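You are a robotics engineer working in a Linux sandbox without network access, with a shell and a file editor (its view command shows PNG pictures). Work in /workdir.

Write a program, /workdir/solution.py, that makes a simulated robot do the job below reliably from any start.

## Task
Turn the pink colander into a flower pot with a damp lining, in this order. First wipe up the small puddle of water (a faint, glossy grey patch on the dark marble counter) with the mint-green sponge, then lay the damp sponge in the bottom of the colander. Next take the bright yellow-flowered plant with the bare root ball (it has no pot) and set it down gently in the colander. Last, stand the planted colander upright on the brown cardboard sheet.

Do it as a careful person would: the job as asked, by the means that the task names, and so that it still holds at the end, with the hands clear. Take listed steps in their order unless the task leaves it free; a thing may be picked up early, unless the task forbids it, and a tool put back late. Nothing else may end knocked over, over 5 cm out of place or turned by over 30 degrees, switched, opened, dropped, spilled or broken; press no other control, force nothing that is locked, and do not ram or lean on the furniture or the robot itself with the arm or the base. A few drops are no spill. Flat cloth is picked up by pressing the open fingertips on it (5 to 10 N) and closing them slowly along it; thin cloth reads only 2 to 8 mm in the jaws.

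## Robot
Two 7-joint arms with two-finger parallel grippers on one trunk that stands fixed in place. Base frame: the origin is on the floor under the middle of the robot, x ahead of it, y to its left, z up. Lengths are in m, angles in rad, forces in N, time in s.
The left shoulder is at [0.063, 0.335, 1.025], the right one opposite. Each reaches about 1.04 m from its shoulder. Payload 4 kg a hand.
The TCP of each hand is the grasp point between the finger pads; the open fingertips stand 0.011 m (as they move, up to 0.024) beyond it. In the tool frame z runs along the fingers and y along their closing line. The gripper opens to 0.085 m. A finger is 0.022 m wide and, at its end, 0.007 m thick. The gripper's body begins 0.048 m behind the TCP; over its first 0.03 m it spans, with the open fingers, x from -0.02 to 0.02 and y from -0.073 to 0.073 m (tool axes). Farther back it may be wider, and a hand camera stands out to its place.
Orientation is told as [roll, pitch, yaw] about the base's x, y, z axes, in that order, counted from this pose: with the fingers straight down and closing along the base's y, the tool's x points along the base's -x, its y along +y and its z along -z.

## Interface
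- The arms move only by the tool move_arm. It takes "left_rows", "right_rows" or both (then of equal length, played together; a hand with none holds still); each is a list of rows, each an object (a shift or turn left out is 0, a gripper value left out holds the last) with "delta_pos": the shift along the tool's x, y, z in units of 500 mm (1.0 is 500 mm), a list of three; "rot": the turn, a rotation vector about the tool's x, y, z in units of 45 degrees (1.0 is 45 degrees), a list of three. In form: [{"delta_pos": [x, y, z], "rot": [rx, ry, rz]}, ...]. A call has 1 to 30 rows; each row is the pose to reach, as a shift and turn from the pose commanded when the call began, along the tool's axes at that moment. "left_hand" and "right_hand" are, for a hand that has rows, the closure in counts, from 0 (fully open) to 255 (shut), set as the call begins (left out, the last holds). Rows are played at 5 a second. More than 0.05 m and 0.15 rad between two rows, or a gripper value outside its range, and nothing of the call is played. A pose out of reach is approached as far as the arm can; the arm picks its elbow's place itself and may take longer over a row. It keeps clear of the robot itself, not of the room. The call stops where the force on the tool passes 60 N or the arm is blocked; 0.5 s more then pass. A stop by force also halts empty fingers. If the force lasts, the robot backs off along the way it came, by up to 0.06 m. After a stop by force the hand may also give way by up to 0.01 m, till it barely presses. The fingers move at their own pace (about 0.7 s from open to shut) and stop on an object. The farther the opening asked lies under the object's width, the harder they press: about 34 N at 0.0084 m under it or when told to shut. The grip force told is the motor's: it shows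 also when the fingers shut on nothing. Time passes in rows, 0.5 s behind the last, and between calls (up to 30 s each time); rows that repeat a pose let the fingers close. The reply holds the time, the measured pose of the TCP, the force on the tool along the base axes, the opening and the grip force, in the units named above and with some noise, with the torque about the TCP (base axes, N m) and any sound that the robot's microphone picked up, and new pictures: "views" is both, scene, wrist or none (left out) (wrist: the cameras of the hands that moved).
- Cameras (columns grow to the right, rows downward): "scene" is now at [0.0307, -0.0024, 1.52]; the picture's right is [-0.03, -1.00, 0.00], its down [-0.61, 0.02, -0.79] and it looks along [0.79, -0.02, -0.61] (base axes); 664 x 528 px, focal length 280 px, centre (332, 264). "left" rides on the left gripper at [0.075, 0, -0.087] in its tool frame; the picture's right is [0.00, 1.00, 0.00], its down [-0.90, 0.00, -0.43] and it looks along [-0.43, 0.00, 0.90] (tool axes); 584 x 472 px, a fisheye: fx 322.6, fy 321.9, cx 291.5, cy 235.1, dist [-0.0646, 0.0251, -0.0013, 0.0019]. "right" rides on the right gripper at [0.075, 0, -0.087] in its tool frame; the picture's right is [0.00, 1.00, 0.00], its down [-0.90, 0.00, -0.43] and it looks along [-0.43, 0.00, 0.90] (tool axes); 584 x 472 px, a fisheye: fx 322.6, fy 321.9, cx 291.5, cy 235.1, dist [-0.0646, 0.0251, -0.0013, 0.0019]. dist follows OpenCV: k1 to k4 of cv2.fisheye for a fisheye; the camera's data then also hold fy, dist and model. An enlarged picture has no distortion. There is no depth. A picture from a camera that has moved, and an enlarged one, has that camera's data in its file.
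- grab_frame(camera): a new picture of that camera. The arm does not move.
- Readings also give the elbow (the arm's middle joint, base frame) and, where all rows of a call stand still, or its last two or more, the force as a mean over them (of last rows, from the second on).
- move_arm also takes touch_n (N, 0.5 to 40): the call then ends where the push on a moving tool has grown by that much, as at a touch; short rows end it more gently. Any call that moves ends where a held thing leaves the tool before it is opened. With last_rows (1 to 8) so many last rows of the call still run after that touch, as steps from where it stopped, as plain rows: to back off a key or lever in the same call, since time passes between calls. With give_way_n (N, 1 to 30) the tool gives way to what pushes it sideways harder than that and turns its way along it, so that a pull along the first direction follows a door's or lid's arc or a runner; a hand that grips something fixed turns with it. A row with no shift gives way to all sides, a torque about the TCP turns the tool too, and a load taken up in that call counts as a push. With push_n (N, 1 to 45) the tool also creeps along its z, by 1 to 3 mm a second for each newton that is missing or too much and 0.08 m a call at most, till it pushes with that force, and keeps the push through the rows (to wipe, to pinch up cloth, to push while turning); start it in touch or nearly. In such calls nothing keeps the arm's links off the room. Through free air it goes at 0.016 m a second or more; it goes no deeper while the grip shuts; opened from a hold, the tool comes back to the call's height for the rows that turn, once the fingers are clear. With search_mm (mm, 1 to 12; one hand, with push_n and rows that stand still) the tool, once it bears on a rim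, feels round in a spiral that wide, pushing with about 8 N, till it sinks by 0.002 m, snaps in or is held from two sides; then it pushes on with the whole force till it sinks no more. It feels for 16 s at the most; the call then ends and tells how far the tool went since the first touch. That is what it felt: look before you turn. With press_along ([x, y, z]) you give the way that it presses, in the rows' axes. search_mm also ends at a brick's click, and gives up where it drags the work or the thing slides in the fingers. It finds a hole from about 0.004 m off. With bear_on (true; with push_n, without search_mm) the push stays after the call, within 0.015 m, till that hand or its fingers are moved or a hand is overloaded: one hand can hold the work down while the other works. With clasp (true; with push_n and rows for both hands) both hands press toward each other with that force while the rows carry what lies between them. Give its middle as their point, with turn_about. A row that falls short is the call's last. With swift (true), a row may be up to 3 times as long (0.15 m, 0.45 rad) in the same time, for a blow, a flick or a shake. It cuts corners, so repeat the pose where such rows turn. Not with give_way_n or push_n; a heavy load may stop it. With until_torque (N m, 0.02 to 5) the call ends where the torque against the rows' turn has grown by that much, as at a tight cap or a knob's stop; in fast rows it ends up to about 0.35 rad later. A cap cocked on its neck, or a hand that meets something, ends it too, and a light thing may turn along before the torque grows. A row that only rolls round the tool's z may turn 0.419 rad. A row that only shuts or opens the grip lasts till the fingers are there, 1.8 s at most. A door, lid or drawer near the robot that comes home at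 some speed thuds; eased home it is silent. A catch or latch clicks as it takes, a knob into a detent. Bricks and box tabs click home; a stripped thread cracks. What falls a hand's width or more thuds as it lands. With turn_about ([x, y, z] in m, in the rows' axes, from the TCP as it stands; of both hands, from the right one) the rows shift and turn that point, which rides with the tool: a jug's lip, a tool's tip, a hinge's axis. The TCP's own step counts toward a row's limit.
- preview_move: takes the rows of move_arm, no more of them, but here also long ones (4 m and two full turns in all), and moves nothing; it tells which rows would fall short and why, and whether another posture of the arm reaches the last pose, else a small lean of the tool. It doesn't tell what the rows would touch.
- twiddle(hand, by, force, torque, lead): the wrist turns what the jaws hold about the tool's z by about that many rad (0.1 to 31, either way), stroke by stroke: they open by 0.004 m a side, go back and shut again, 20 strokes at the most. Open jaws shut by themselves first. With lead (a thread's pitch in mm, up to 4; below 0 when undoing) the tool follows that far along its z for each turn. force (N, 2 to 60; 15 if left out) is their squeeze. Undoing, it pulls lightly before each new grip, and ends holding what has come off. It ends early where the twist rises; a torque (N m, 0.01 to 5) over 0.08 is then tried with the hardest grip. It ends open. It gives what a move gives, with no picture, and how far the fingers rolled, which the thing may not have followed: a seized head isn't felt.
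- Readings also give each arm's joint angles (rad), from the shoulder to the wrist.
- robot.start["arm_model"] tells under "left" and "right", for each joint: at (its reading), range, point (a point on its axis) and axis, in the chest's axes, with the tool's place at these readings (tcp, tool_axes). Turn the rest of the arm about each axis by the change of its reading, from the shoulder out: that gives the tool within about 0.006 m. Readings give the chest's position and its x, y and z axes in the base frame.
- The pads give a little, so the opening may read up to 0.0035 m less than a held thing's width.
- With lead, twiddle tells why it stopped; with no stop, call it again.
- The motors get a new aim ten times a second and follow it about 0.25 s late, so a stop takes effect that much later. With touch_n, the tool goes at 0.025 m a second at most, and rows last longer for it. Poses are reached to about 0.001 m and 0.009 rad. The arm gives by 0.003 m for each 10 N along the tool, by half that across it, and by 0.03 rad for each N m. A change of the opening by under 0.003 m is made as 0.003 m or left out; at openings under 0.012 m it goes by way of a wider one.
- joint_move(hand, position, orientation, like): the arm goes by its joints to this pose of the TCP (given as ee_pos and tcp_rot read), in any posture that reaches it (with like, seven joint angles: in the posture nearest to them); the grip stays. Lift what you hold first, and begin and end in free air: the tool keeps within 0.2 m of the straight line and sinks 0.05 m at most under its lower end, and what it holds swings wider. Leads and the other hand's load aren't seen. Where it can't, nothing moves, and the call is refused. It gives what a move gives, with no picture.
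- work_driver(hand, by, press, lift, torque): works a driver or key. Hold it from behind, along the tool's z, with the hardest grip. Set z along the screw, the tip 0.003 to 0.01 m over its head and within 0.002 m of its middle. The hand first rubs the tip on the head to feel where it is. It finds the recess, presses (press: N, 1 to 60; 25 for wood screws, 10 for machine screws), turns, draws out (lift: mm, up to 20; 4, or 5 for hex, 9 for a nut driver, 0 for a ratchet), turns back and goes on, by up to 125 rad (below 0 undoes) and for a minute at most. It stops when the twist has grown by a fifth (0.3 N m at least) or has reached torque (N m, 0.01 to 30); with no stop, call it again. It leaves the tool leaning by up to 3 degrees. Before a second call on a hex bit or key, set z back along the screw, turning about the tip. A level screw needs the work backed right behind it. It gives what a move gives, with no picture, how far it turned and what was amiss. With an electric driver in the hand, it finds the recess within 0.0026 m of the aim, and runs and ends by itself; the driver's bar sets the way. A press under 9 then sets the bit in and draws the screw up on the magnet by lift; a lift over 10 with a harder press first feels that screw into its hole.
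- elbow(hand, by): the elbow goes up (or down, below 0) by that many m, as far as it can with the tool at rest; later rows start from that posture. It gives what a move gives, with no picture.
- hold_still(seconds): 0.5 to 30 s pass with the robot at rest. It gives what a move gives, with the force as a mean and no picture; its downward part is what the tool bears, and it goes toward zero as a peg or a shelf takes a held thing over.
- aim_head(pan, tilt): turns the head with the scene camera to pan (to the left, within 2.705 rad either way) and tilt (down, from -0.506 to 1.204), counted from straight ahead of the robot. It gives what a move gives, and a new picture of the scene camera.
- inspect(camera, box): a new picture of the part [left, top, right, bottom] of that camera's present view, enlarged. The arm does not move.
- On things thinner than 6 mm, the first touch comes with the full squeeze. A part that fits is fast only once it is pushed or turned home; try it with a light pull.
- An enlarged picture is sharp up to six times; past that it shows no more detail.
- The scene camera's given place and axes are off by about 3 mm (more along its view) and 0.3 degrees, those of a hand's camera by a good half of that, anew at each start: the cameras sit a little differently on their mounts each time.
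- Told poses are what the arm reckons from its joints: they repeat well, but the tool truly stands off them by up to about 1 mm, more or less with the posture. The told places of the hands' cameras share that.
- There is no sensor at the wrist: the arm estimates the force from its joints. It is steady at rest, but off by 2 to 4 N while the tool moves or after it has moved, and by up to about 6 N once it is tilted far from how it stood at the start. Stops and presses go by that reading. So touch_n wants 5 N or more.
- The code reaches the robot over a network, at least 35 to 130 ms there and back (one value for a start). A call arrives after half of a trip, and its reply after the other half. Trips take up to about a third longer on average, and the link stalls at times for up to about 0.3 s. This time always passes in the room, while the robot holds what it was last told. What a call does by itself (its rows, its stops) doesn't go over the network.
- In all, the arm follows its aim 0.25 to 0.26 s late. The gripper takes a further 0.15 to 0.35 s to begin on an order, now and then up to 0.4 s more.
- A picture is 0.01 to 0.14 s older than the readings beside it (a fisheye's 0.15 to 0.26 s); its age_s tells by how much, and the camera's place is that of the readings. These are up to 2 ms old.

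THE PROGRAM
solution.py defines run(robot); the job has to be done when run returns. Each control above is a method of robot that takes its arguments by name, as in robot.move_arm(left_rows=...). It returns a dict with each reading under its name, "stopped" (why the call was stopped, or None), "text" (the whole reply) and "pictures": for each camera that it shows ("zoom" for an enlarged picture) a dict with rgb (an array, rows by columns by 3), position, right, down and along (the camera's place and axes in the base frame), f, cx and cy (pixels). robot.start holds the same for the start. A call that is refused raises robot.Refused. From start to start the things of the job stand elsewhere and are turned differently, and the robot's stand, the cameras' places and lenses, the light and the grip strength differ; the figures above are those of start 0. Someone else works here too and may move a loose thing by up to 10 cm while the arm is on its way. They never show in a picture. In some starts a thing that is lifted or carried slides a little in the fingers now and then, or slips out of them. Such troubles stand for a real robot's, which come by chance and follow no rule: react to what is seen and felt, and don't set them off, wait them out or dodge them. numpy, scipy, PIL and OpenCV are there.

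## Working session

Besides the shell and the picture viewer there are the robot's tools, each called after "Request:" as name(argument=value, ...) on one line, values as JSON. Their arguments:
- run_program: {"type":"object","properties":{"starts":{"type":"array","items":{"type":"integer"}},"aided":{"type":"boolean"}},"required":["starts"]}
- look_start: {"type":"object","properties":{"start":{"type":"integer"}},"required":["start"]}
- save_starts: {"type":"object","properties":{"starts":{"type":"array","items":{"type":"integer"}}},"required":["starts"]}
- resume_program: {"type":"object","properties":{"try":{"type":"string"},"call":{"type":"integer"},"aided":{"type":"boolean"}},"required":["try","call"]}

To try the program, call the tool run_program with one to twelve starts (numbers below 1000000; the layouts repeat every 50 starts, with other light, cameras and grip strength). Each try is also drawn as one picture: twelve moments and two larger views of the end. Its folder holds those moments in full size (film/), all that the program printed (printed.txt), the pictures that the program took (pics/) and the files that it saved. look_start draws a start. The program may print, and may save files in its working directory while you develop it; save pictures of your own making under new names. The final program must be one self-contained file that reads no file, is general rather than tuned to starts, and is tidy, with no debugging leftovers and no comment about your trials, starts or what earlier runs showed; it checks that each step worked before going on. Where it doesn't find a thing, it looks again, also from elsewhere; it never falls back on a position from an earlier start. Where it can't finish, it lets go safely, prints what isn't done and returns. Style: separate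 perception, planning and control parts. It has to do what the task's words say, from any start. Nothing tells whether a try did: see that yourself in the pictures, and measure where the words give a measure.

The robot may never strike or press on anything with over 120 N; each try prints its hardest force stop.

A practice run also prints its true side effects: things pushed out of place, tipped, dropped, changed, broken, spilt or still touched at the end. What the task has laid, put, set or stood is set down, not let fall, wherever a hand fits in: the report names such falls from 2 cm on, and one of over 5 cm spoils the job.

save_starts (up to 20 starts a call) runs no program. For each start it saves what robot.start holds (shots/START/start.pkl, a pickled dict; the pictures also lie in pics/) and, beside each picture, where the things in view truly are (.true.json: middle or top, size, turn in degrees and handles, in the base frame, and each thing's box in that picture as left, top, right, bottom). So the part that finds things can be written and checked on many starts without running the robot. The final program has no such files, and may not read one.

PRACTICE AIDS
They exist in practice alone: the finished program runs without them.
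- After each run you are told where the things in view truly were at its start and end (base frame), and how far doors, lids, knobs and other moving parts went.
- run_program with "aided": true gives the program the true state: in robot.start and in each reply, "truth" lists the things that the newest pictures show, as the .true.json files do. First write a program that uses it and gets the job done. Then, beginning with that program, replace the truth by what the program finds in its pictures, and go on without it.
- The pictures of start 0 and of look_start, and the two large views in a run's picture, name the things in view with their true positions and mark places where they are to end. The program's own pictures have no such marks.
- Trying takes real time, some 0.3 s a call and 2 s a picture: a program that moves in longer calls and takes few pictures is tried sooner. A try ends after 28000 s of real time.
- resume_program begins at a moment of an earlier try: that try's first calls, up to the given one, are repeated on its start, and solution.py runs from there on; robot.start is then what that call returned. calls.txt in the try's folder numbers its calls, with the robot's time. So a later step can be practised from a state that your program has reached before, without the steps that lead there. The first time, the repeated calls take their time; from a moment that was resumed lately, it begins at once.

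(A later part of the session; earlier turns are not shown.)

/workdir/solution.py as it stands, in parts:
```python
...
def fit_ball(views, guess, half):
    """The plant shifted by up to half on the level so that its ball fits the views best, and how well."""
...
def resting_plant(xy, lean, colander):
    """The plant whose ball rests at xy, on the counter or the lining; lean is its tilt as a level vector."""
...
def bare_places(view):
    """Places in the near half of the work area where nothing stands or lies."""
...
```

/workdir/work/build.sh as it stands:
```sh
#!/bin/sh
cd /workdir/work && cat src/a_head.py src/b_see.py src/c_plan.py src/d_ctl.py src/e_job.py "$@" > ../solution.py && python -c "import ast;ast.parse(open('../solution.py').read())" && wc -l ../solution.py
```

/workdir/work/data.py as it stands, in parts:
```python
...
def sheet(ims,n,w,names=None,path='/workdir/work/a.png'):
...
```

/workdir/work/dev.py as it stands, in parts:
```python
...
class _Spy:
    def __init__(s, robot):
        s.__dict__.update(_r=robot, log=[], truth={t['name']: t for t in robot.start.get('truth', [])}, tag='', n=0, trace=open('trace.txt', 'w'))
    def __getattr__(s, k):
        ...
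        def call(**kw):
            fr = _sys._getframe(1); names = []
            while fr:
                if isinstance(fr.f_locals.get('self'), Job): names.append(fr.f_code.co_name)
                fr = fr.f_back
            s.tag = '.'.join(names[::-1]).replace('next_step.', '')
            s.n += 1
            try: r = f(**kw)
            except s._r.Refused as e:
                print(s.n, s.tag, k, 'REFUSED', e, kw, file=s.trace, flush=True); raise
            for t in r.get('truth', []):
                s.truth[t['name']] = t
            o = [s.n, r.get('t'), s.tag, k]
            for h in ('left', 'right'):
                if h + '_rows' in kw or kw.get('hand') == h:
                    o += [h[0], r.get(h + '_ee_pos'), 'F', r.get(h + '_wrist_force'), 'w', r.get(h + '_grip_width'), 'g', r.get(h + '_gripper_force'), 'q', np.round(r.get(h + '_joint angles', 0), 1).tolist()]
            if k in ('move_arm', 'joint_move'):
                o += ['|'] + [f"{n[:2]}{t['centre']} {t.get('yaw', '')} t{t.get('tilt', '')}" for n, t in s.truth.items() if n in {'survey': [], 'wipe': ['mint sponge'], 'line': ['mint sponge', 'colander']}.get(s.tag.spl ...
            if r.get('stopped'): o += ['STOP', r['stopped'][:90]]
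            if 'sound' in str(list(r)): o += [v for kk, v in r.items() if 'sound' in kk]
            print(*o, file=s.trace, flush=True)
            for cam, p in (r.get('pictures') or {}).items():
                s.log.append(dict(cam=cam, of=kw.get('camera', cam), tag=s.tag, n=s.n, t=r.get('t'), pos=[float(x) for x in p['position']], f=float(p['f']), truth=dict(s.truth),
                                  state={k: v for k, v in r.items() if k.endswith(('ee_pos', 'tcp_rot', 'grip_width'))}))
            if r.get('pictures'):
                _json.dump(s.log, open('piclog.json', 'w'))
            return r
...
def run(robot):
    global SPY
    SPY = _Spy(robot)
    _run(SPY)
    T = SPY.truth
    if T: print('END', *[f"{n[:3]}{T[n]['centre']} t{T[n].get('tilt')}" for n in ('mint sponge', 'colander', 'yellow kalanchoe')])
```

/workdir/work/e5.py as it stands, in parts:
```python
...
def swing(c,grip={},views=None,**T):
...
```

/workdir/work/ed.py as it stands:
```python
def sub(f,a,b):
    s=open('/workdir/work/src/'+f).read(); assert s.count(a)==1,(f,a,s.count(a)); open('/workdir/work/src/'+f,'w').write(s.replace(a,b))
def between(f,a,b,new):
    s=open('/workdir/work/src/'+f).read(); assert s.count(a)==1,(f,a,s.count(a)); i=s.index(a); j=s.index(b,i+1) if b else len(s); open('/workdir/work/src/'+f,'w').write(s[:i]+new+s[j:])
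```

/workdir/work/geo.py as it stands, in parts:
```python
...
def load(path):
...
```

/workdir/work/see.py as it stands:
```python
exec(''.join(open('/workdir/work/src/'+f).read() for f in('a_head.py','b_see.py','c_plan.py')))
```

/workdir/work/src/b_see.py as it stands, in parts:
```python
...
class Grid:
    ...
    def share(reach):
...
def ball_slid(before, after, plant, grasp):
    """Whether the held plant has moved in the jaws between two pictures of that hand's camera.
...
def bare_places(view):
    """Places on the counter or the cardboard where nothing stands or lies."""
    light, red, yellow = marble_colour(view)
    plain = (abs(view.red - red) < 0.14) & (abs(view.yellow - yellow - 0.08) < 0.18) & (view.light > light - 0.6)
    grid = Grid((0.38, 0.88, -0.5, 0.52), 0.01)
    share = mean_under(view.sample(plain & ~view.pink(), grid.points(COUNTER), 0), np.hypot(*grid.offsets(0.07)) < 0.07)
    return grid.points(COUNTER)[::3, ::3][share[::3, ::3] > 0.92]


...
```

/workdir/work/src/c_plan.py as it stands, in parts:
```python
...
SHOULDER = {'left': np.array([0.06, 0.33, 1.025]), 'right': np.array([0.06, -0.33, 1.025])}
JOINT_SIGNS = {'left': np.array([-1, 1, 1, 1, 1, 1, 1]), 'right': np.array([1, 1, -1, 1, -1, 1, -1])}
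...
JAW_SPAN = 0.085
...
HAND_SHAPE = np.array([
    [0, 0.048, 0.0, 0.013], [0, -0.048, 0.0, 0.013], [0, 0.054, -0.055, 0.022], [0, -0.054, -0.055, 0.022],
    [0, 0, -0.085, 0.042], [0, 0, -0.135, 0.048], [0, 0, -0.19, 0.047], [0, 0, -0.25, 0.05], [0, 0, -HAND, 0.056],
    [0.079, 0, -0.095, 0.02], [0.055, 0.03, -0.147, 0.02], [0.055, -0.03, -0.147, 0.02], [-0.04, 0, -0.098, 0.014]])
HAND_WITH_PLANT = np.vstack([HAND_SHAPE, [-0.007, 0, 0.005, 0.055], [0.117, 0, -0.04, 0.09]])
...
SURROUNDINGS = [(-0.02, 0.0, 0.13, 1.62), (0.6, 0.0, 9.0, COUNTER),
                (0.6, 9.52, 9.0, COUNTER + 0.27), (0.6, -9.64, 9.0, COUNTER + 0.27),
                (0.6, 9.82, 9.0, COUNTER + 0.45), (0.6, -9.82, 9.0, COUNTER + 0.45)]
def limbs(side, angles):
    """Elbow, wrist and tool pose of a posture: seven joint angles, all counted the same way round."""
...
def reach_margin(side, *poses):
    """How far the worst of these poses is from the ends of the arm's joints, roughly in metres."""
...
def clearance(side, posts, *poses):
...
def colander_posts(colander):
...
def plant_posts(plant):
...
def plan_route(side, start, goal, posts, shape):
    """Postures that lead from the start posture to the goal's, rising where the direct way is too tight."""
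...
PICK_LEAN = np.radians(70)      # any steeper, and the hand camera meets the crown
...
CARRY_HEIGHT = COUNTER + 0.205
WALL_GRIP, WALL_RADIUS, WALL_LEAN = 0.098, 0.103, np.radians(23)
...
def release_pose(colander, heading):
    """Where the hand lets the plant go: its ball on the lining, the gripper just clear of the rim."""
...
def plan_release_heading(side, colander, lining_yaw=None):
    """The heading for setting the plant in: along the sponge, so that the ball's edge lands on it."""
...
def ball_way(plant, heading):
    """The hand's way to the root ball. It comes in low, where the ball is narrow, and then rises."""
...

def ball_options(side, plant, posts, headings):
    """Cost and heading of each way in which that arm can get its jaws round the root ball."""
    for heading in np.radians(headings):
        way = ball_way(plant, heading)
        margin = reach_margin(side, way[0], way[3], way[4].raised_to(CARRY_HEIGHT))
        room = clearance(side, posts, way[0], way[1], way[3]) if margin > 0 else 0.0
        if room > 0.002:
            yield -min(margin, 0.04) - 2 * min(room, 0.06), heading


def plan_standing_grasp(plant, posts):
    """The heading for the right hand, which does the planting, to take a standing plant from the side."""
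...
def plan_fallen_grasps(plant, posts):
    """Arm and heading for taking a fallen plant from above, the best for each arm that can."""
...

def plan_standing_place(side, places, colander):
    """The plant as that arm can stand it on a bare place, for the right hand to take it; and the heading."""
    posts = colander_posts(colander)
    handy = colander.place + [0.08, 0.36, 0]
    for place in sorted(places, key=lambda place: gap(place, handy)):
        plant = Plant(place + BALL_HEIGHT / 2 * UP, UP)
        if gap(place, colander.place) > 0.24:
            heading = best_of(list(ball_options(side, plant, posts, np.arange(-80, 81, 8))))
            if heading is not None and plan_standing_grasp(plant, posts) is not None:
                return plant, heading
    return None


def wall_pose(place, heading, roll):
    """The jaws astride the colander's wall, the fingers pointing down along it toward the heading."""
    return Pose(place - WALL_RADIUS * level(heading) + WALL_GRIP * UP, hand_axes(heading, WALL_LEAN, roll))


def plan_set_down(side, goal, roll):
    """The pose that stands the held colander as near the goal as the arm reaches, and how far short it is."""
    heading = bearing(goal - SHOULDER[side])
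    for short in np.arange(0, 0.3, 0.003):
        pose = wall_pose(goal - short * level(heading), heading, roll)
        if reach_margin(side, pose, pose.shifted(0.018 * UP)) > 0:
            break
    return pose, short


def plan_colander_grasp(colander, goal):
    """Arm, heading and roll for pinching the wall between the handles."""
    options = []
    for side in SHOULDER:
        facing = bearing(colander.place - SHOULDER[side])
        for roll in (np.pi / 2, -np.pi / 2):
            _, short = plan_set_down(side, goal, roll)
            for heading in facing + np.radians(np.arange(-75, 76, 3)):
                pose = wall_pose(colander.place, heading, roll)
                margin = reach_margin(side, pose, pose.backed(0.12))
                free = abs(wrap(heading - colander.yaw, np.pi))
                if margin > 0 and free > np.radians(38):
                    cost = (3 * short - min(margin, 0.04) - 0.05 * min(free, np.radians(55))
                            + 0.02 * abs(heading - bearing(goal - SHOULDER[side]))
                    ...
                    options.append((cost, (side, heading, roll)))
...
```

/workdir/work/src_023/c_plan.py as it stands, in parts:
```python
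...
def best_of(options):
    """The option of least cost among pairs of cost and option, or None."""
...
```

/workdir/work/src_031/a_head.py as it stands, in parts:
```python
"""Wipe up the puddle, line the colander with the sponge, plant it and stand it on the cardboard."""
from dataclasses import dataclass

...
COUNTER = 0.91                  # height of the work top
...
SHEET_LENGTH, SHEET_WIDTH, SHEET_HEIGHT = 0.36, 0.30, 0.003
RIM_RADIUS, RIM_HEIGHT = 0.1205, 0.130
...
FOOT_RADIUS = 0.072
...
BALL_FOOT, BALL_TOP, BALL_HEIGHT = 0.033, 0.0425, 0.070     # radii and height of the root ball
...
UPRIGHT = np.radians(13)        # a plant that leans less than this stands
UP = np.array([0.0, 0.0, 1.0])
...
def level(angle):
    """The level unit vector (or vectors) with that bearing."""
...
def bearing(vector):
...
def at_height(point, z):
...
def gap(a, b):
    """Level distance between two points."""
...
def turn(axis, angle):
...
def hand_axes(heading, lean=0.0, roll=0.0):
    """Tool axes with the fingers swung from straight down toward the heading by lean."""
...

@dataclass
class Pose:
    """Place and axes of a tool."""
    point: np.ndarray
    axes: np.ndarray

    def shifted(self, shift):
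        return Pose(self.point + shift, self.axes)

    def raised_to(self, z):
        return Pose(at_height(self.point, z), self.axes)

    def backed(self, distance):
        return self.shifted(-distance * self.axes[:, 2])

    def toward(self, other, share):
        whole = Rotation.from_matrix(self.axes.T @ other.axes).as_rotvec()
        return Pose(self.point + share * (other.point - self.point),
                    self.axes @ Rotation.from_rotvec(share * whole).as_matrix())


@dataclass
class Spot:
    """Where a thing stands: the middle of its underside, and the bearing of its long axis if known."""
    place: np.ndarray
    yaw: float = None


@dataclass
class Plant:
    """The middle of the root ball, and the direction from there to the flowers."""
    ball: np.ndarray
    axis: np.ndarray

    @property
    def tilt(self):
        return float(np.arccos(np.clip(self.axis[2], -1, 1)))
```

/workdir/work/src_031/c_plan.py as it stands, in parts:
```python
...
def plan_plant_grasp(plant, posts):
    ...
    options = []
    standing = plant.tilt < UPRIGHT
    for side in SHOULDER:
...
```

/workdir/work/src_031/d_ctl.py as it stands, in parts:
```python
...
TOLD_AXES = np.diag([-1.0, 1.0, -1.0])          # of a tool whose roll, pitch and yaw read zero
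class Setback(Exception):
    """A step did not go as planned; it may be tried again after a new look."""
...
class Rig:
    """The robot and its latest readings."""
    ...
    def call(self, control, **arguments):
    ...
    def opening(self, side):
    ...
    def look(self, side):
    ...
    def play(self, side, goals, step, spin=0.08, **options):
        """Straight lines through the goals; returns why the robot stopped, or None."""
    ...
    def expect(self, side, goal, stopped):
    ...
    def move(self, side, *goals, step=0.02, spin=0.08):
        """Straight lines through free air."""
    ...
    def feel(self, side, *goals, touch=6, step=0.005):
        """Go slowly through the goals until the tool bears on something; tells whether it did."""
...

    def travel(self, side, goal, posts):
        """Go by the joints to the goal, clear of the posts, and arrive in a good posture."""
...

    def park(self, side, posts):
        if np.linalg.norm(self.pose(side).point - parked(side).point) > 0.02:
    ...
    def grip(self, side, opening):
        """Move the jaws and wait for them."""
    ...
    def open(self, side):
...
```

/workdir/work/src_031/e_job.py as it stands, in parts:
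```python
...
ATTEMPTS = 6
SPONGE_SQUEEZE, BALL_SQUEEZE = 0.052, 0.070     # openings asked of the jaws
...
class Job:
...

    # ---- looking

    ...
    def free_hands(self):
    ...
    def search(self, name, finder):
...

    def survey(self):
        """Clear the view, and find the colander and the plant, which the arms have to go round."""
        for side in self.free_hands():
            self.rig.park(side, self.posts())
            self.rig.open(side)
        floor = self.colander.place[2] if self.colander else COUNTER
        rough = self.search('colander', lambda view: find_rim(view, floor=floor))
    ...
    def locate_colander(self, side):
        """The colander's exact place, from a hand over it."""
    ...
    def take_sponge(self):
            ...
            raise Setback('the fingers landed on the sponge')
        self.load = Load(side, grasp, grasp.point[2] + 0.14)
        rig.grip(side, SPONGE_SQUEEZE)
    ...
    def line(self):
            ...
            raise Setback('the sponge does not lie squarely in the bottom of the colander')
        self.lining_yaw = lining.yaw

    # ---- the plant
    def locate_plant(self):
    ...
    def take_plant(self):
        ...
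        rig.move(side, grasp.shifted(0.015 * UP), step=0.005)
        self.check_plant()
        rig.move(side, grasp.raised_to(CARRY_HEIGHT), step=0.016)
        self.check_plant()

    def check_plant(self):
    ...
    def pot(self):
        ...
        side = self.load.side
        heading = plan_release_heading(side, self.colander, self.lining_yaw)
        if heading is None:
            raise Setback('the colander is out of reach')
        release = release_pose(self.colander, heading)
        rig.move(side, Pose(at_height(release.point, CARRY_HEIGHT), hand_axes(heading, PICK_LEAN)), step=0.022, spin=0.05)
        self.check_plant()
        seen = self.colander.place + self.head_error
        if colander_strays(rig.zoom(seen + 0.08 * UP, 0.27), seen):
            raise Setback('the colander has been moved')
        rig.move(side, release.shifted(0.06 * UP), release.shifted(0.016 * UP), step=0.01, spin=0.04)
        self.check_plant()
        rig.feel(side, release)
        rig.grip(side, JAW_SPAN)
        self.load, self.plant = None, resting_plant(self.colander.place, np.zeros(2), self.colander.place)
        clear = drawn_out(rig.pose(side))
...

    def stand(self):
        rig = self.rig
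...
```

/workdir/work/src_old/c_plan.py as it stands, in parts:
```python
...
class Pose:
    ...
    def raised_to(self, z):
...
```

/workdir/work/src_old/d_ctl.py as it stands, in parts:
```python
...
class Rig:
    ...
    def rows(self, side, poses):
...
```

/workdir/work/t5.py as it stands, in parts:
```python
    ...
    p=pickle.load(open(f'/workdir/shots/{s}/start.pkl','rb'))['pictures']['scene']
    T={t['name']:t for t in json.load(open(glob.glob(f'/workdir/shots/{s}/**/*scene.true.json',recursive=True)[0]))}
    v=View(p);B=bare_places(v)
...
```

```bash
cd /workdir/work; python - <<'EOF'
import json,glob
j=json.load(open(glob.glob('/workdir/shots/0/**/*scene.true.json',recursive=True)[0]));print(list(j))
EOF
sed -i "s/recursive=True)\[0\]))}/recursive=True)[0]))['things']}/" t5.py; python t5.py
```

```text
['time_s', 'things']
0 [ 0.539 -0.148] 169 left [0.62 0.22] -40 0.179 34 0.064 0.131 0.3s right [0.62 0.22] -8 0.156 34 0.064 0.131 0.2s
1 [ 0.555 -0.087] 168 left [0.62 0.28] 24 0.116 40 0.063 0.165 0.2s right [0.62 0.28] 8 0.158 40 0.063 0.165 0.2s
2 [ 0.442 -0.058] 152 left [0.53 0.28] -80 0.177 22 0.063 0.158 0.2s right [0.53 0.28] 0 0.117 22 0.063 0.158 0.3s
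3 [ 0.469 -0.054] 151 left [0.56 0.31] -80 0.203 34 0.06 0.181 0.2s right [0.56 0.31] 8 0.128 34 0.06 0.181 0.3s
4 [0.507 0.029] 128 left [0.59 0.28] -80 0.091 -2 0.035 0.059 0.2s right [0.59 0.28] 0 0.032 -2 0.035 0.059 0.2s
5 [ 0.557 -0.184] 169 left [0.65 0.19] -48 0.215 37 0.066 0.121 0.2s right [0.65 0.19] -8 0.187 37 0.066 0.121 0.2s
6 [ 0.534 -0.009] 121 left [0.62 0.28] -80 0.128 7 0.059 0.048 0.3s right [0.62 0.28] 8 0.057 7 0.059 0.048 0.3s
7 [ 0.466 -0.1  ] 136 left [0.56 0.22] -80 0.16 16 0.067 0.152 0.3s right [0.56 0.22] -8 0.11 16 0.067 0.152 0.3s
8 [ 0.469 -0.07 ] 178 left [0.56 0.28] -80 0.189 31 0.06 0.166 0.2s right [0.56 0.28] 0 0.131 31 0.06 0.166 0.2s
9 [ 0.479 -0.059] 157 left [0.53 0.28] -80 0.2 34 0.066 0.143 0.2s right [0.53 0.28] 0 0.143 34 0.066 0.143 0.2s
10 [0.478 0.005] 156 left [0.53 0.34] -80 0.172 31 0.06 0.162 0.2s right [0.53 0.34] 8 0.106 31 0.06 0.162 0.2s
11 [0.419 0.065] 179 left [0.53 0.31] -80 0.091 1 0.022 0.057 0.4s right [0.5  0.34] 0 0.055 4 0.048 0.058 0.2s
12 [0.428 0.026] 163 left [0.56 0.34] -80 0.162 10 0.068 0.055 0.2s right [0.56 0.34] 8 0.074 10 0.068 0.055 0.2s
13 [ 0.548 -0.013] 113 left [0.59 0.43] 40 0.136 46 0.099 0.086 0.2s right [0.59 0.43] 40 0.115 46 0.099 0.086 0.2s
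14 [ 0.487 -0.079] 158 left [0.56 0.28] -80 0.197 31 0.064 0.166 0.2s right [0.56 0.28] 0 0.139 31 0.064 0.166 0.2s
15 [0.428 0.021] 179 left [0.53 0.37] -80 0.19 25 0.067 0.114 0.2s right [0.53 0.37] 16 0.092 25 0.067 0.114 0.2s
16 [ 0.465 -0.056] 163 left [0.53 0.31] -80 0.203 37 0.065 0.159 0.2s right [0.53 0.31] 8 0.135 37 0.065 0.159 0.2s
17 [ 0.508 -0.095] 127 left [0.56 0.25] -80 0.206 34 0.072 0.127 0.2s right [0.56 0.25] -8 0.157 34 0.072 0.127 0.2s
18 [ 0.547 -0.077] 148 left [0.62 0.34] -32 0.247 40 0.071 0.138 0.2s right [0.62 0.34] 16 0.159 40 0.071 0.138 0.2s
19 [ 0.431 -0.03 ] 160 left [0.53 0.31] -80 0.205 31 0.064 0.179 0.2s right [0.53 0.31] 8 0.127 31 0.064 0.179 0.2s
20 [0.477 0.022] 145 left [0.5  0.37] -80 0.21 40 0.066 0.17 0.2s right [0.5  0.37] 16 0.132 40 0.066 0.17 0.2s
21 [0.476 0.017] 170 left [0.56 0.37] -80 0.216 34 0.066 0.131 0.2s right [0.56 0.37] 16 0.12 34 0.066 0.131 0.2s
22 [0.412 0.079] 167 left [0.5  0.43] -72 0.184 28 0.06 0.077 0.2s right [0.5  0.43] 24 0.071 28 0.06 0.077 0.2s
23 [ 0.454 -0.042] 164 left [0.56 0.31] -80 0.194 28 0.059 0.168 0.2s right [0.56 0.31] 8 0.114 28 0.059 0.168 0.2s
24 [ 0.513 -0.061] 158 left [0.59 0.28] -80 0.203 34 0.063 0.166 0.2s right [0.59 0.28] 0 0.145 34 0.063 0.166 0.2s
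25 [ 0.402 -0.074] 198 left [0.56 0.28] -80 0.21 22 0.069 0.165 0.5s right [0.47 0.28] 0 0.134 31 0.06 0.143 0.3s
26 [ 0.455 -0.087] 156 left [0.53 0.28] -80 0.229 37 0.072 0.132 0.2s right [0.53 0.28] 0 0.171 37 0.072 0.132 0.2s
27 [0.478 0.022] 158 left [0.56 0.37] -80 0.187 28 0.064 0.113 0.2s right [0.56 0.37] 16 0.098 28 0.064 0.113 0.2s
28 [ 0.537 -0.025] 144 left [0.65 0.28] -40 0.148 16 0.067 0.112 0.2s right [0.65 0.28] 8 0.09 16 0.067 0.112 0.2s
29 [ 0.42  -0.087] 191 left [0.53 0.28] -80 0.214 28 0.074 0.171 0.3s right [0.5  0.28] 0 0.146 34 0.064 0.135 0.2s
```

```bash
cd /workdir/work; python - <<'EOF'
from ed import *
sub('c_plan.py','''        margin = reach_margin(side, way[0], way[3], way[4].raised_to(CARRY_HEIGHT))
        room = clearance(side, posts, way[0], way[1], way[3]) if margin > 0 else 0.0
        if room > 0.002:
            yield -min(margin, 0.04) - 2 * min(room, 0.06), heading
''','''        margin = reach_margin(side, way[0], way[3], way[4].raised_to(CARRY_HEIGHT))
        if margin > 0:
            room, outer = (clearance(side, near, way[0], way[1], way[3]) for near in (posts, SURROUNDINGS))
            if room > 0.002 and outer > leeway:
                yield -min(margin, 0.04) - 2 * min(room, 0.06) - 2 * min(outer, 0.01), heading
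''')
sub('c_plan.py','def ball_options(side, plant, posts, headings):','def ball_options(side, plant, posts, headings, leeway=-0.04):')
sub('c_plan.py','np.arange(-80, 81, 8))))','np.arange(-80, 81, 8), leeway=0.008)))')
EOF
python t5.py
```

```text
0 [ 0.539 -0.148] 169 left [0.62 0.22] 16 0.112 34 0.064 0.131 0.4s right [0.62 0.22] 24 0.089 34 0.064 0.131 0.3s
1 [ 0.555 -0.087] 168 left [0.62 0.28] 24 0.116 37 0.078 0.172 0.3s right [0.62 0.28] 24 0.116 37 0.078 0.172 0.3s
2 [ 0.442 -0.058] 152 left [0.56 0.28] 40 0.003 31 0.039 0.166 0.4s right [0.53 0.28] 40 0.022 37 0.028 0.132 0.3s
3 [ 0.469 -0.054] 151 left [0.56 0.28] 40 0.016 34 0.03 0.154 0.4s right [0.56 0.31] 40 0.039 34 0.06 0.181 0.3s
4 [0.507 0.029] 128 left [0.74 0.22] -32 0.081 82 0.008 0.035 0.6s right [0.44 0.43] 64 0.06 61 0.077 0.168 0.6s
5 [ 0.557 -0.184] 169 left [0.65 0.19] -40 0.211 37 0.066 0.121 0.4s right [0.65 0.19] 16 0.138 37 0.066 0.121 0.4s
6 [ 0.534 -0.009] 121 left [0.62 0.28] 24 0.027 22 0.031 0.148 0.4s right [0.62 0.28] 24 0.027 22 0.031 0.148 0.3s
7 [ 0.466 -0.1  ] 136 left [0.56 0.22] 32 0.021 28 0.032 0.125 0.3s right [0.56 0.22] 32 0.021 28 0.032 0.125 0.4s
8 [ 0.469 -0.07 ] 178 left [0.56 0.28] 40 0.033 34 0.052 0.154 0.3s right [0.56 0.28] 40 0.033 34 0.052 0.154 0.3s
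9 [ 0.479 -0.059] 157 left [0.59 0.25] 32 0.03 25 0.048 0.176 0.4s right [0.53 0.28] 40 0.046 37 0.059 0.132 0.3s
10 [0.478 0.005] 156 left [0.62 0.34] 32 0.033 28 0.043 0.113 0.5s right [0.53 0.31] 40 0.012 40 0.012 0.148 0.4s
11 [0.419 0.065] 179 left [0.65 0.37] 80 -0.002 19 0.005 0.044 0.7s right [0.65 0.28] 80 0.012 94 0.049 0.037 1.4s
12 [0.428 0.026] 163 left [0.65 0.34] 24 0.009 13 0.041 0.048 0.9s right [0.65 0.34] 24 0.005 13 0.041 0.048 1.2s
13 [ 0.548 -0.013] 113 left [0.59 0.43] 40 0.136 43 0.103 0.082 0.2s right [0.59 0.43] 40 0.115 43 0.103 0.082 0.2s
14 [ 0.487 -0.079] 158 left [0.56 0.28] 40 0.044 34 0.057 0.154 0.3s right [0.56 0.28] 40 0.044 34 0.057 0.154 0.3s
15 [0.428 0.021] 179 left [0.59 0.37] 32 0.034 34 0.019 0.117 0.6s right [0.56 0.37] 40 0.006 37 0.024 0.138 0.4s
16 [ 0.465 -0.056] 163 left [0.56 0.28] 40 0.02 34 0.034 0.154 0.4s right [0.53 0.31] 40 0.057 40 0.057 0.148 0.3s
17 [ 0.508 -0.095] 127 left [0.56 0.28] 40 0.064 40 0.064 0.135 0.4s right [0.56 0.25] 32 0.077 34 0.072 0.127 0.4s
18 [ 0.547 -0.077] 148 left [0.62 0.34] 32 0.12 37 0.082 0.134 0.3s right [0.62 0.34] 32 0.101 37 0.082 0.134 0.3s
19 [ 0.431 -0.03 ] 160 left [0.59 0.28] 24 0.043 22 0.049 0.162 0.6s right [0.53 0.31] 40 0.02 34 0.051 0.171 0.3s
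20 [0.477 0.022] 145 left [0.62 0.31] 24 0.028 13 0.055 0.053 0.7s right [0.5  0.37] 48 0.024 43 0.051 0.176 0.3s
21 [0.476 0.017] 170 left [0.59 0.37] 32 0.063 34 0.046 0.117 0.4s right [0.56 0.37] 40 0.04 37 0.055 0.138 0.3s
22 [0.412 0.079] 167 left [0.68 0.28] -24 0.074 85 0.055 0.051 0.8s right [0.65 0.28] 80 0.02 94 0.056 0.037 1.0s
23 [ 0.454 -0.042] 164 left [0.56 0.28] 40 0.002 34 0.018 0.154 0.4s right [0.56 0.31] 40 0.026 34 0.048 0.181 0.3s
24 [ 0.513 -0.061] 158 left [0.59 0.28] 24 0.087 34 0.063 0.166 0.3s right [0.59 0.28] 32 0.067 34 0.063 0.166 0.3s
25 [ 0.402 -0.074] 198 left [0.59 0.28] 24 0.047 25 0.042 0.172 0.8s right [0.47 0.28] 48 0.011 46 0.019 0.083 0.3s
26 [ 0.455 -0.087] 156 left [0.56 0.28] 40 0.038 34 0.069 0.154 0.4s right [0.53 0.28] 40 0.057 40 0.057 0.122 0.3s
27 [0.478 0.022] 158 left [0.62 0.34] 32 0.018 28 0.027 0.113 0.6s right [0.56 0.37] 40 0.033 40 0.033 0.144 0.3s
28 [ 0.537 -0.025] 144 left [0.65 0.28] 24 0.046 19 0.059 0.123 0.3s right [0.65 0.28] 24 0.046 19 0.059 0.123 0.3s
29 [ 0.42  -0.087] 191 left [0.59 0.28] 24 0.066 28 0.043 0.18 0.9s right [0.5  0.25] 40 0.016 40 0.016 0.084 0.4s
```

```bash
cd /workdir/work; python - <<'EOF'
from ed import *
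between('c_plan.py','def plan_standing_place','def wall_pose','''def plan_standing_place(side, places, colander):
    """The plant as that arm can stand it on a bare place, for the right hand to take it; and the heading."""
    posts = colander_posts(colander)
    options = []
    for place in places:
        plant = Plant(place + BALL_HEIGHT / 2 * UP, UP)
        if gap(place, colander.place) > 0.25 and place[1] > colander.place[1]:
            takes = [cost for cost, _ in ball_options('right', plant, posts, np.arange(0, 91, 10), leeway=0.008)]
            for cost, heading in ball_options(side, plant, posts, np.arange(-50, 91, 10), leeway=0.008) if takes else ():
                options.append((cost + min(takes) + 0.01 * abs(heading - np.radians(35)), (plant, heading)))
    return best_of(options)


''')
sub('b_see.py','[::3, ::3][share[::3, ::3] > 0.92]','[::4, ::4][share[::4, ::4] > 0.92]')
EOF
python t5.py
```

```text
0 [ 0.539 -0.148] 91 left [0.62 0.3 ] 30 0.15 46 0.065 0.174 4.2s right [0.5  0.22] 40 0.094 46 0.077 0.044 4.8s
1 [ 0.555 -0.087] 86 left [0.62 0.3 ] 30 0.119 43 0.063 0.173 3.1s right [0.5  0.22] 40 0.074 43 0.066 0.05 3.2s
2 [ 0.442 -0.058] 85 left [0.78 0.06] -30 0.079 67 0.06 0.05 3.1s right [ 0.82 -0.02] 50 0.062 52 0.068 0.14 3.3s
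3 [ 0.469 -0.054] 82 left [0.78 0.02] -40 0.061 67 0.062 0.041 2.7s right [ 0.82 -0.02] 60 0.08 55 0.063 0.129 2.8s
4 [0.507 0.029] 71 left [0.82 0.14] -30 0.062 70 0.05 0.037 0.5s right [0.82 0.14] 70 0.05 70 0.05 0.037 0.5s
5 [ 0.557 -0.184] 89 left [0.7  0.26] 30 0.137 43 0.06 0.148 4.1s right [0.5  0.22] 40 0.154 46 0.137 0.044 4.6s
6 [ 0.534 -0.009] 61 left [0.7  0.26] -20 0.089 -2 0.056 0.031 0.7s right [0.46 0.42] 60 0.102 58 0.114 0.167 0.7s
7 [ 0.466 -0.1  ] 75 left [0.66 0.26] 20 0.081 22 0.066 0.143 3.0s right [0.66 0.26] 20 0.073 22 0.066 0.143 3.0s
8 [ 0.469 -0.07 ] 100 left [0.62 0.3 ] 30 0.069 28 0.066 0.148 4.0s right [0.54 0.3 ] 40 0.061 40 0.061 0.143 4.2s
9 [ 0.479 -0.059] 86 left [0.7  0.22] 10 0.062 1 0.068 0.051 2.9s right [0.66 0.3 ] 20 0.07 22 0.064 0.11 3.1s
10 [0.478 0.005] 85 left [0.82 0.06] -40 0.07 55 0.064 0.114 1.8s right [0.82 0.02] 50 0.066 49 0.063 0.143 1.8s
11 [0.419 0.065] 102 left [0.74 0.18] -30 0.07 67 0.063 0.111 1.5s right [0.78 0.1 ] 50 0.065 49 0.062 0.158 1.5s
12 [0.428 0.026] 86 left [0.78 0.14] -30 0.078 64 0.066 0.098 1.7s right [0.78 0.06] 50 0.069 49 0.067 0.171 1.7s
13 [ 0.548 -0.013] 48 left [0.58 0.42] 40 0.135 43 0.106 0.096 0.8s right [0.58 0.42] 40 0.118 43 0.106 0.096 1.0s
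14 [ 0.487 -0.079] 86 left [0.62 0.3 ] 30 0.076 31 0.071 0.155 3.5s right [0.54 0.3 ] 40 0.067 43 0.061 0.135 4.0s
15 [0.428 0.021] 99 left [0.78 0.14] -30 0.083 64 0.062 0.098 2.1s right [0.78 0.06] 50 0.068 49 0.065 0.171 2.1s
16 [ 0.465 -0.056] 92 left [0.66 0.34] 30 0.065 25 0.066 0.085 3.3s right [0.54 0.34] 40 0.077 43 0.062 0.17 3.5s
17 [ 0.508 -0.095] 68 left [0.66 0.34] 30 0.125 37 0.071 0.111 2.5s right [0.54 0.26] 40 0.062 40 0.062 0.109 3.2s
18 [ 0.547 -0.077] 76 left [0.62 0.42] 40 0.14 49 0.075 0.081 2.4s right [0.54 0.26] 40 0.064 40 0.064 0.109 2.9s
19 [ 0.431 -0.03 ] 92 left [0.78 0.1 ] -20 0.065 67 0.061 0.051 3.0s right [ 0.82 -0.02] 40 0.063 46 0.079 0.16 2.9s
20 [0.477 0.022] 82 left [0.82 0.06] -40 0.066 61 0.063 0.093 1.6s right [0.82 0.06] 60 0.06 61 0.063 0.093 1.6s
21 [0.476 0.017] 95 left [0.82 0.02] -50 0.051 46 0.063 0.151 1.9s right [0.82 0.02] 50 0.073 46 0.063 0.151 1.9s
22 [0.412 0.079] 96 left [0.74 0.22] -30 0.093 70 0.063 0.083 1.7s right [0.82 0.1 ] 40 0.065 46 0.087 0.127 1.6s
23 [ 0.454 -0.042] 93 left [0.74 0.1 ] -40 0.081 82 0.065 0.055 2.7s right [0.66 0.34] 20 0.062 19 0.065 0.066 2.7s
24 [ 0.513 -0.061] 82 left [0.66 0.26] 20 0.071 22 0.065 0.143 2.9s right [0.54 0.3 ] 40 0.08 43 0.071 0.135 3.2s
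25 [ 0.402 -0.074] 107 left [0.74 0.1 ] -20 0.081 76 0.066 0.045 3.9s right [ 0.82 -0.06] 40 0.062 46 0.082 0.165 4.0s
26 [ 0.455 -0.087] 87 left [0.62 0.3 ] 30 0.076 31 0.06 0.155 3.5s right [0.54 0.3 ] 40 0.066 40 0.066 0.143 3.7s
27 [0.478 0.022] 89 left [0.82 0.1 ] -40 0.087 61 0.068 0.083 1.7s right [0.82 0.06] 60 0.084 52 0.063 0.124 1.8s
28 [ 0.537 -0.025] 75 left [0.7 0.3] 20 0.075 19 0.061 0.079 2.3s right [0.46 0.3 ] 50 0.074 49 0.077 0.09 2.5s
29 [ 0.42  -0.087] 105 left [0.66 0.34] 30 0.061 22 0.065 0.076 4.0s right [0.66 0.34] 20 0.068 22 0.065 0.076 4.1s
```

```bash
cd /workdir/work; python - <<'EOF'
from ed import *
between('d_ctl.py','    def travel(','    def park(','''    def swing(self, side, pose, angles):
        """One turn of the joints to that pose and posture; tells whether the robot found a way."""
        try:
            reply = self.call('joint_move', hand=side, position=pose.point.tolist(),
                              orientation=Rotation.from_matrix(pose.axes @ TOLD_AXES).as_euler('xyz').tolist(),
                              like=(angles * JOINT_SIGNS[side]).tolist())
        except Setback:
            return False
        self.expect(side, pose, reply['stopped'])
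        return True

    def travel(self, side, goal, posts, shape=HAND_SHAPE):
        """Go by the joints to the goal, clear of the posts; where a leg is refused, go half of it by rows."""
        for _ in range(4):
            last = np.array(self.readings[side + '_joint angles']) * JOINT_SIGNS[side]
            route = plan_route(side, last, goal, posts, shape)
            for angles, pose in zip(route, [limbs(side, angles)[2] for angles in route[:-1]] + [goal]):
                if not self.swing(side, pose, angles):
                    self.move(side, *(limbs(side, last + share * (angles - last))[2] for share in (0.25, 0.5)))
                    break
                last = angles
            else:
                return
        raise Setback(f'the {side} arm found no way to {goal.point.round(3)}')

''')
sub('c_plan.py','''def plan_set_down''','''def on_sheet(sheet, point, margin):
    """Whether a point lies over the cardboard, at least that far inside its edges."""
    along, across, _ = abs((point - sheet.place) @ turn('z', sheet.yaw))
    return along < SHEET_LENGTH / 2 - margin and across < SHEET_WIDTH / 2 - margin


def plan_set_down''')
sub('c_plan.py','def plan_colander_grasp(colander, goal):','def plan_colander_grasp(colander, goal, posts):')
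sub('c_plan.py','''                    cost = (3 * short''','''                    cost = (3 * short - 2 * min(clearance(side, posts, pose, pose.backed(0.06)), 0.0)
                           ''')
between('e_job.py','@dataclass\nclass Load','    # ---- looking','''@dataclass
class Load:
    """What a hand holds, and the hand's way from free air to where it can set that down again."""
    thing: str
    side: str
    way: list


class Job:
    """The steps of the job. Each looks before it acts, checks what it did, and raises Setback otherwise."""

    def __init__(self, robot):
        self.rig = Rig(robot)
        self.load = None
        self.puddle = self.colander = self.plant = self.sheet = None
        self.dry = self.lined = self.planted = False
        self.lining_yaw = None          # of the sponge, as long as it is known to lie squarely in the colander
        self.bench = None               # where the colander was lined
        self.head_error = np.zeros(3)   # of the scene camera at the colander, as a hand's camera shows it

    def next_step(self):
        """Look at the counter and tell which step is due; None once the job is done."""
        self.retreat()
        self.survey()
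        if not self.dry:
            return self.wipe
        if not self.lined:
            return self.line
        self.sheet = self.search('cardboard sheet', find_sheet)
        self.locate_plant()
        self.planted = self.plant.tilt < UPRIGHT and gap(self.plant.ball, self.colander.place) < RIM_RADIUS
        if self.planted:
            return None if on_sheet(self.sheet, self.colander.place, FOOT_RADIUS + 0.015) else self.stand
        if self.colander.place[0] > self.bench[0] + 0.12:
            return self.fetch
        if self.plant.tilt > UPRIGHT:
            return self.raise_plant
        return self.line if self.lining_yaw is None else self.pot

    def left_to_do(self):
        steps = ['wipe up the puddle', 'lay the sponge in the colander', 'set the plant in the colander',
                 'stand the colander on the cardboard']
        return steps[self.dry + self.lined + self.planted:]

    # ---- letting go

    def put_down(self):
        """Set down what the hand holds, and leave it the way that the hand came."""
        rig, side, way = self.rig, self.load.side, self.load.way
        if gap(rig.pose(side).point, way[-1].point) > 0.03:
            rig.move(side, rig.pose(side).raised_to(CARRY_HEIGHT), way[-1].raised_to(CARRY_HEIGHT), spin=0.05)
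        if rig.pose(side).point[2] > way[-1].point[2] + 0.03:
            rig.move(side, way[-1].shifted(0.025 * UP), step=0.012)
        rig.feel(side, way[-1].shifted(-0.002 * UP), touch=12)
        rig.grip(side, JAW_SPAN)
        self.load = None
        rig.move(side, *way[-2::-1], step=0.008)

    def retreat(self):
        """After a setback: set down anything but the sponge, and draw the hands out of the work."""
        if self.load and self.load.thing == 'colander':
            self.set_colander_down()
        elif self.load and self.load.thing == 'plant' and self.holds_plant():
            self.put_down()
        for side in SHOULDER:
            pose = self.rig.pose(side)
            if pose.point[2] < CARRY_HEIGHT + 0.01 and not (self.load and side == self.load.side and pose.point[2] > 1.03):
                self.rig.play(side, [pose.backed(0.12)], 0.012)

    def give_up(self):
        """Leave the hands empty and clear, as far as that can be done safely."""
        for act in (self.retreat, self.put_down, self.clear_hands):
            try:
                if self.load or act != self.put_down:
                    act()
            except Setback as setback:
                print(setback)

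''')
sub('e_job.py','''    def survey(self):
        """Clear the view, and find the colander and the plant, which the arms have to go round."""
        for side in self.free_hands():
            self.rig.park(side, self.posts())
            self.rig.open(side)
''','''    def clear_hands(self):
        for side in self.free_hands():
            self.rig.park(side, self.posts())
            self.rig.open(side)

    def survey(self):
        """Clear the view, and find the colander and the plant, which the arms have to go round."""
        self.clear_hands()
''')
sub('e_job.py',"self.load = Load(side, grasp, grasp.point[2] + 0.14)","self.load = Load('sponge', side, [grasp.backed(0.14), grasp])")
sub('e_job.py',"        self.lining_yaw = lining.yaw\n","        self.lined, self.lining_yaw, self.bench = True, lining.yaw, place\n")
between('e_job.py',"        standing = plant.tilt < UPRIGHT","        heading = plan_release_heading(side, self.colander, self.lining_yaw)",'''        if plant.tilt < UPRIGHT and gap(plant.ball, self.colander.place) > RIM_RADIUS:
            floor = self.sheet.place[2] if on_sheet(self.sheet, plant.ball, 0.0) else COUNTER
            plant = Plant(at_height(plant.ball, floor + BALL_HEIGHT / 2), UP)
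        self.plant = plant

    def take_plant(self, side, heading):
        """Lift the plant by its root ball; returns a check that it has not moved in the jaws since."""
        rig = self.rig
        rig.travel(side, ball_way(self.plant, heading)[0], self.posts())
        for _ in range(2):
            plant, fit = fit_ball([rig.look(side)], self.plant, 0.024)
            if fit < 0.4:
                raise Setback('the plant is no longer where it was seen')
            self.plant, way = plant, ball_way(plant, heading)
            rig.move(side, way[1])
        rig.move(side, *way[2:], step=0.007)
        self.load = Load('plant', side, way)
        rig.grip(side, BALL_SQUEEZE)
        first, grasp = rig.look(side), rig.pose(side)

        def check():
            if not self.holds_plant():
                raise Setback('the plant is not in the hand')
            if ball_slid(first, rig.look(side), plant, grasp):
                raise Setback('the plant has slid in the jaws')

        if not self.holds_plant():
            raise Setback('the jaws missed the root ball')
        rig.move(side, grasp.shifted(0.015 * UP), step=0.005)
        rig.move(side, grasp.raised_to(CARRY_HEIGHT), step=0.016)
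        return check

    def holds_plant(self):
        if self.rig.opening(self.load.side) < BALL_SQUEEZE + 0.003:
            self.load = None
        return self.load is not None

    def raise_plant(self):
        """Take up the fallen plant, and stand it on a bare place."""
        inside = gap(self.plant.ball, self.colander.place) < RIM_RADIUS
        for side, heading in plan_fallen_grasps(self.plant, (wall_posts if inside else colander_posts)(self.colander)):
            plan = plan_standing_place(side, bare_places(self.rig.overview), self.colander)
            if plan is not None:
                break
        else:
            raise Setback('no hand can get at the fallen plant')
        if inside:
            self.lining_yaw = None
        self.take_plant(side, heading)
        self.load.way = ball_way(*plan)
        self.rig.travel(side, self.load.way[-1].raised_to(CARRY_HEIGHT), colander_posts(self.colander), HAND_WITH_PLANT)
        if not self.holds_plant():
            raise Setback('the plant is not in the hand')
        self.plant = plan[0]
        self.put_down()

    def pot(self):
        rig, side = self.rig, 'right'
        approach = plan_standing_grasp(self.plant, colander_posts(self.colander))
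        if approach is None:
            raise Setback('the hand cannot get at the root ball')
''')
sub('e_job.py','''        release = release_pose(self.colander, heading)
        rig.move(side, Pose(at_height(release.point, CARRY_HEIGHT), hand_axes(heading, PICK_LEAN)), step=0.022, spin=0.05)
        self.check_plant()
''','''        release = release_pose(self.colander, heading)
        check_hold = self.take_plant(side, approach)
        check_hold()
        rig.move(side, Pose(at_height(release.point, CARRY_HEIGHT), hand_axes(heading, PICK_LEAN)), step=0.022, spin=0.05)
        check_hold()
''')
sub('e_job.py','''        self.check_plant()
        rig.feel(side, release)
''','''        rig.feel(side, release)
        check_hold()
''')
between('e_job.py','    def stand(self):',None,'''    def carry_colander(self, goal):
        """Take the colander by its wall, carry it just clear of the counter, and set it down at the goal."""
        rig = self.rig
        if self.colander.yaw is None:
            self.colander.yaw = bearing(self.colander.place - rig.overview.origin)
        plan = plan_colander_grasp(self.colander, goal, [] if self.planted else plant_posts(self.plant))
        if plan is None:
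            raise Setback("no hand can get at the colander's wall")
        side, heading, roll = plan
        grasp = wall_pose(self.colander.place, heading, roll)
        rig.grip(side, 0.045)
        rig.travel(side, grasp.backed(0.12), self.posts())
        grasp = wall_pose(self.locate_colander(side), heading, roll)
        rig.move(side, grasp.backed(0.06), step=0.015)
        if rig.feel(side, grasp):
            raise Setback("the fingers met the colander's rim")
        self.load = Load('colander', side, [])
        rig.grip(side, 0.0)
        rig.move(side, grasp.shifted(0.018 * UP), step=0.004)
        if rig.opening(side) < 0.0015:
            raise Setback("the colander's wall is not in the jaws")
        down, _ = plan_set_down(side, goal, roll)
        rig.move(side, down.shifted(0.016 * UP), step=0.014, spin=0.04)
        rig.look(side) #DEV
        self.set_colander_down(goal[2])

    def set_colander_down(self, floor=COUNTER):
        rig, side = self.rig, self.load.side
        pose = rig.pose(side)
        rig.feel(side, pose.raised_to(floor + WALL_GRIP - 0.002), touch=9)
        rig.grip(side, 0.04)
        self.load, self.lining_yaw = None, None
        self.colander = Spot(at_height(pose.point + WALL_RADIUS * level(bearing(pose.axes[:, 2])), floor))
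        self.plant = resting_plant(self.colander.place, np.zeros(2), self.colander.place)
        rig.move(side, rig.pose(side).backed(0.08), step=0.012)

    def stand(self):
        self.carry_colander(self.sheet.place)

    def fetch(self):
        """Bring the colander back to where the hands can work in it."""
        self.carry_colander(self.bench)


def run(robot):
    job = Job(robot)
    tries = Counter()
    while True:
        step = job.next_step
        try:
            step = job.next_step()
            if step is None:
                print('The job is done.')
                return
            tries[step] += 1
            if tries[step] <= ATTEMPTS:
                step()
        except Setback as setback:
            print(f'Setback: {setback}.')
            print(f'   at {SPY.n} {SPY.tag}') #DEV
            tries[job.next_step] += step == job.next_step
        if max(tries.values()) > ATTEMPTS:
            job.give_up()
            print('Not done:', '; '.join(job.left_to_do()) + '.')
            return
''')
sub('a_head.py','from dataclasses import dataclass','from collections import Counter\nfrom dataclasses import dataclass')
s=open('dev.py').read()
s=s.replace("    if T: print('END'","    print('steps', *[k for k, _ in __import__('itertools').groupby(t for t in SPY.steps if t in ('wipe', 'line', 'pot', 'raise_plant', 'stand', 'fetch', 'retreat', 'give_up', 'survey')) if k != 'survey'])\n    if T: print('END'")
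s=s.replace("tag='', n=0,","tag='', n=0, steps=[],").replace("            s.n += 1\n","            s.n += 1; s.steps.append(s.tag.split('.')[0])\n")
open('dev.py','w').write(s)
EOF
./build.sh dev.py; python -m pyflakes ../solution.py 2>/dev/null | head; sed -n '/def plan_colander_grasp/,$p' src/c_plan.py
```

```text
1418 ../solution.py
def plan_colander_grasp(colander, goal, posts):
    """Arm, heading and roll for pinching the wall between the handles."""
    options = []
    for side in SHOULDER:
        facing = bearing(colander.place - SHOULDER[side])
        for roll in (np.pi / 2, -np.pi / 2):
            _, short = plan_set_down(side, goal, roll)
            for heading in facing + np.radians(np.arange(-75, 76, 3)):
                pose = wall_pose(colander.place, heading, roll)
                margin = reach_margin(side, pose, pose.backed(0.12))
                free = abs(wrap(heading - colander.yaw, np.pi))
                if margin > 0 and free > np.radians(38):
                    cost = (3 * short - 2 * min(clearance(side, posts, pose, pose.backed(0.06)), 0.0)
                            - min(margin, 0.04) - 0.05 * min(free, np.radians(55))
                            + 0.02 * abs(heading - bearing(goal - SHOULDER[side]))
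                            + 0.01 * twist(side, pose) + 0.1 * gap(goal, SHOULDER[side]))
                    options.append((cost, (side, heading, roll)))
    return best_of(options)
```

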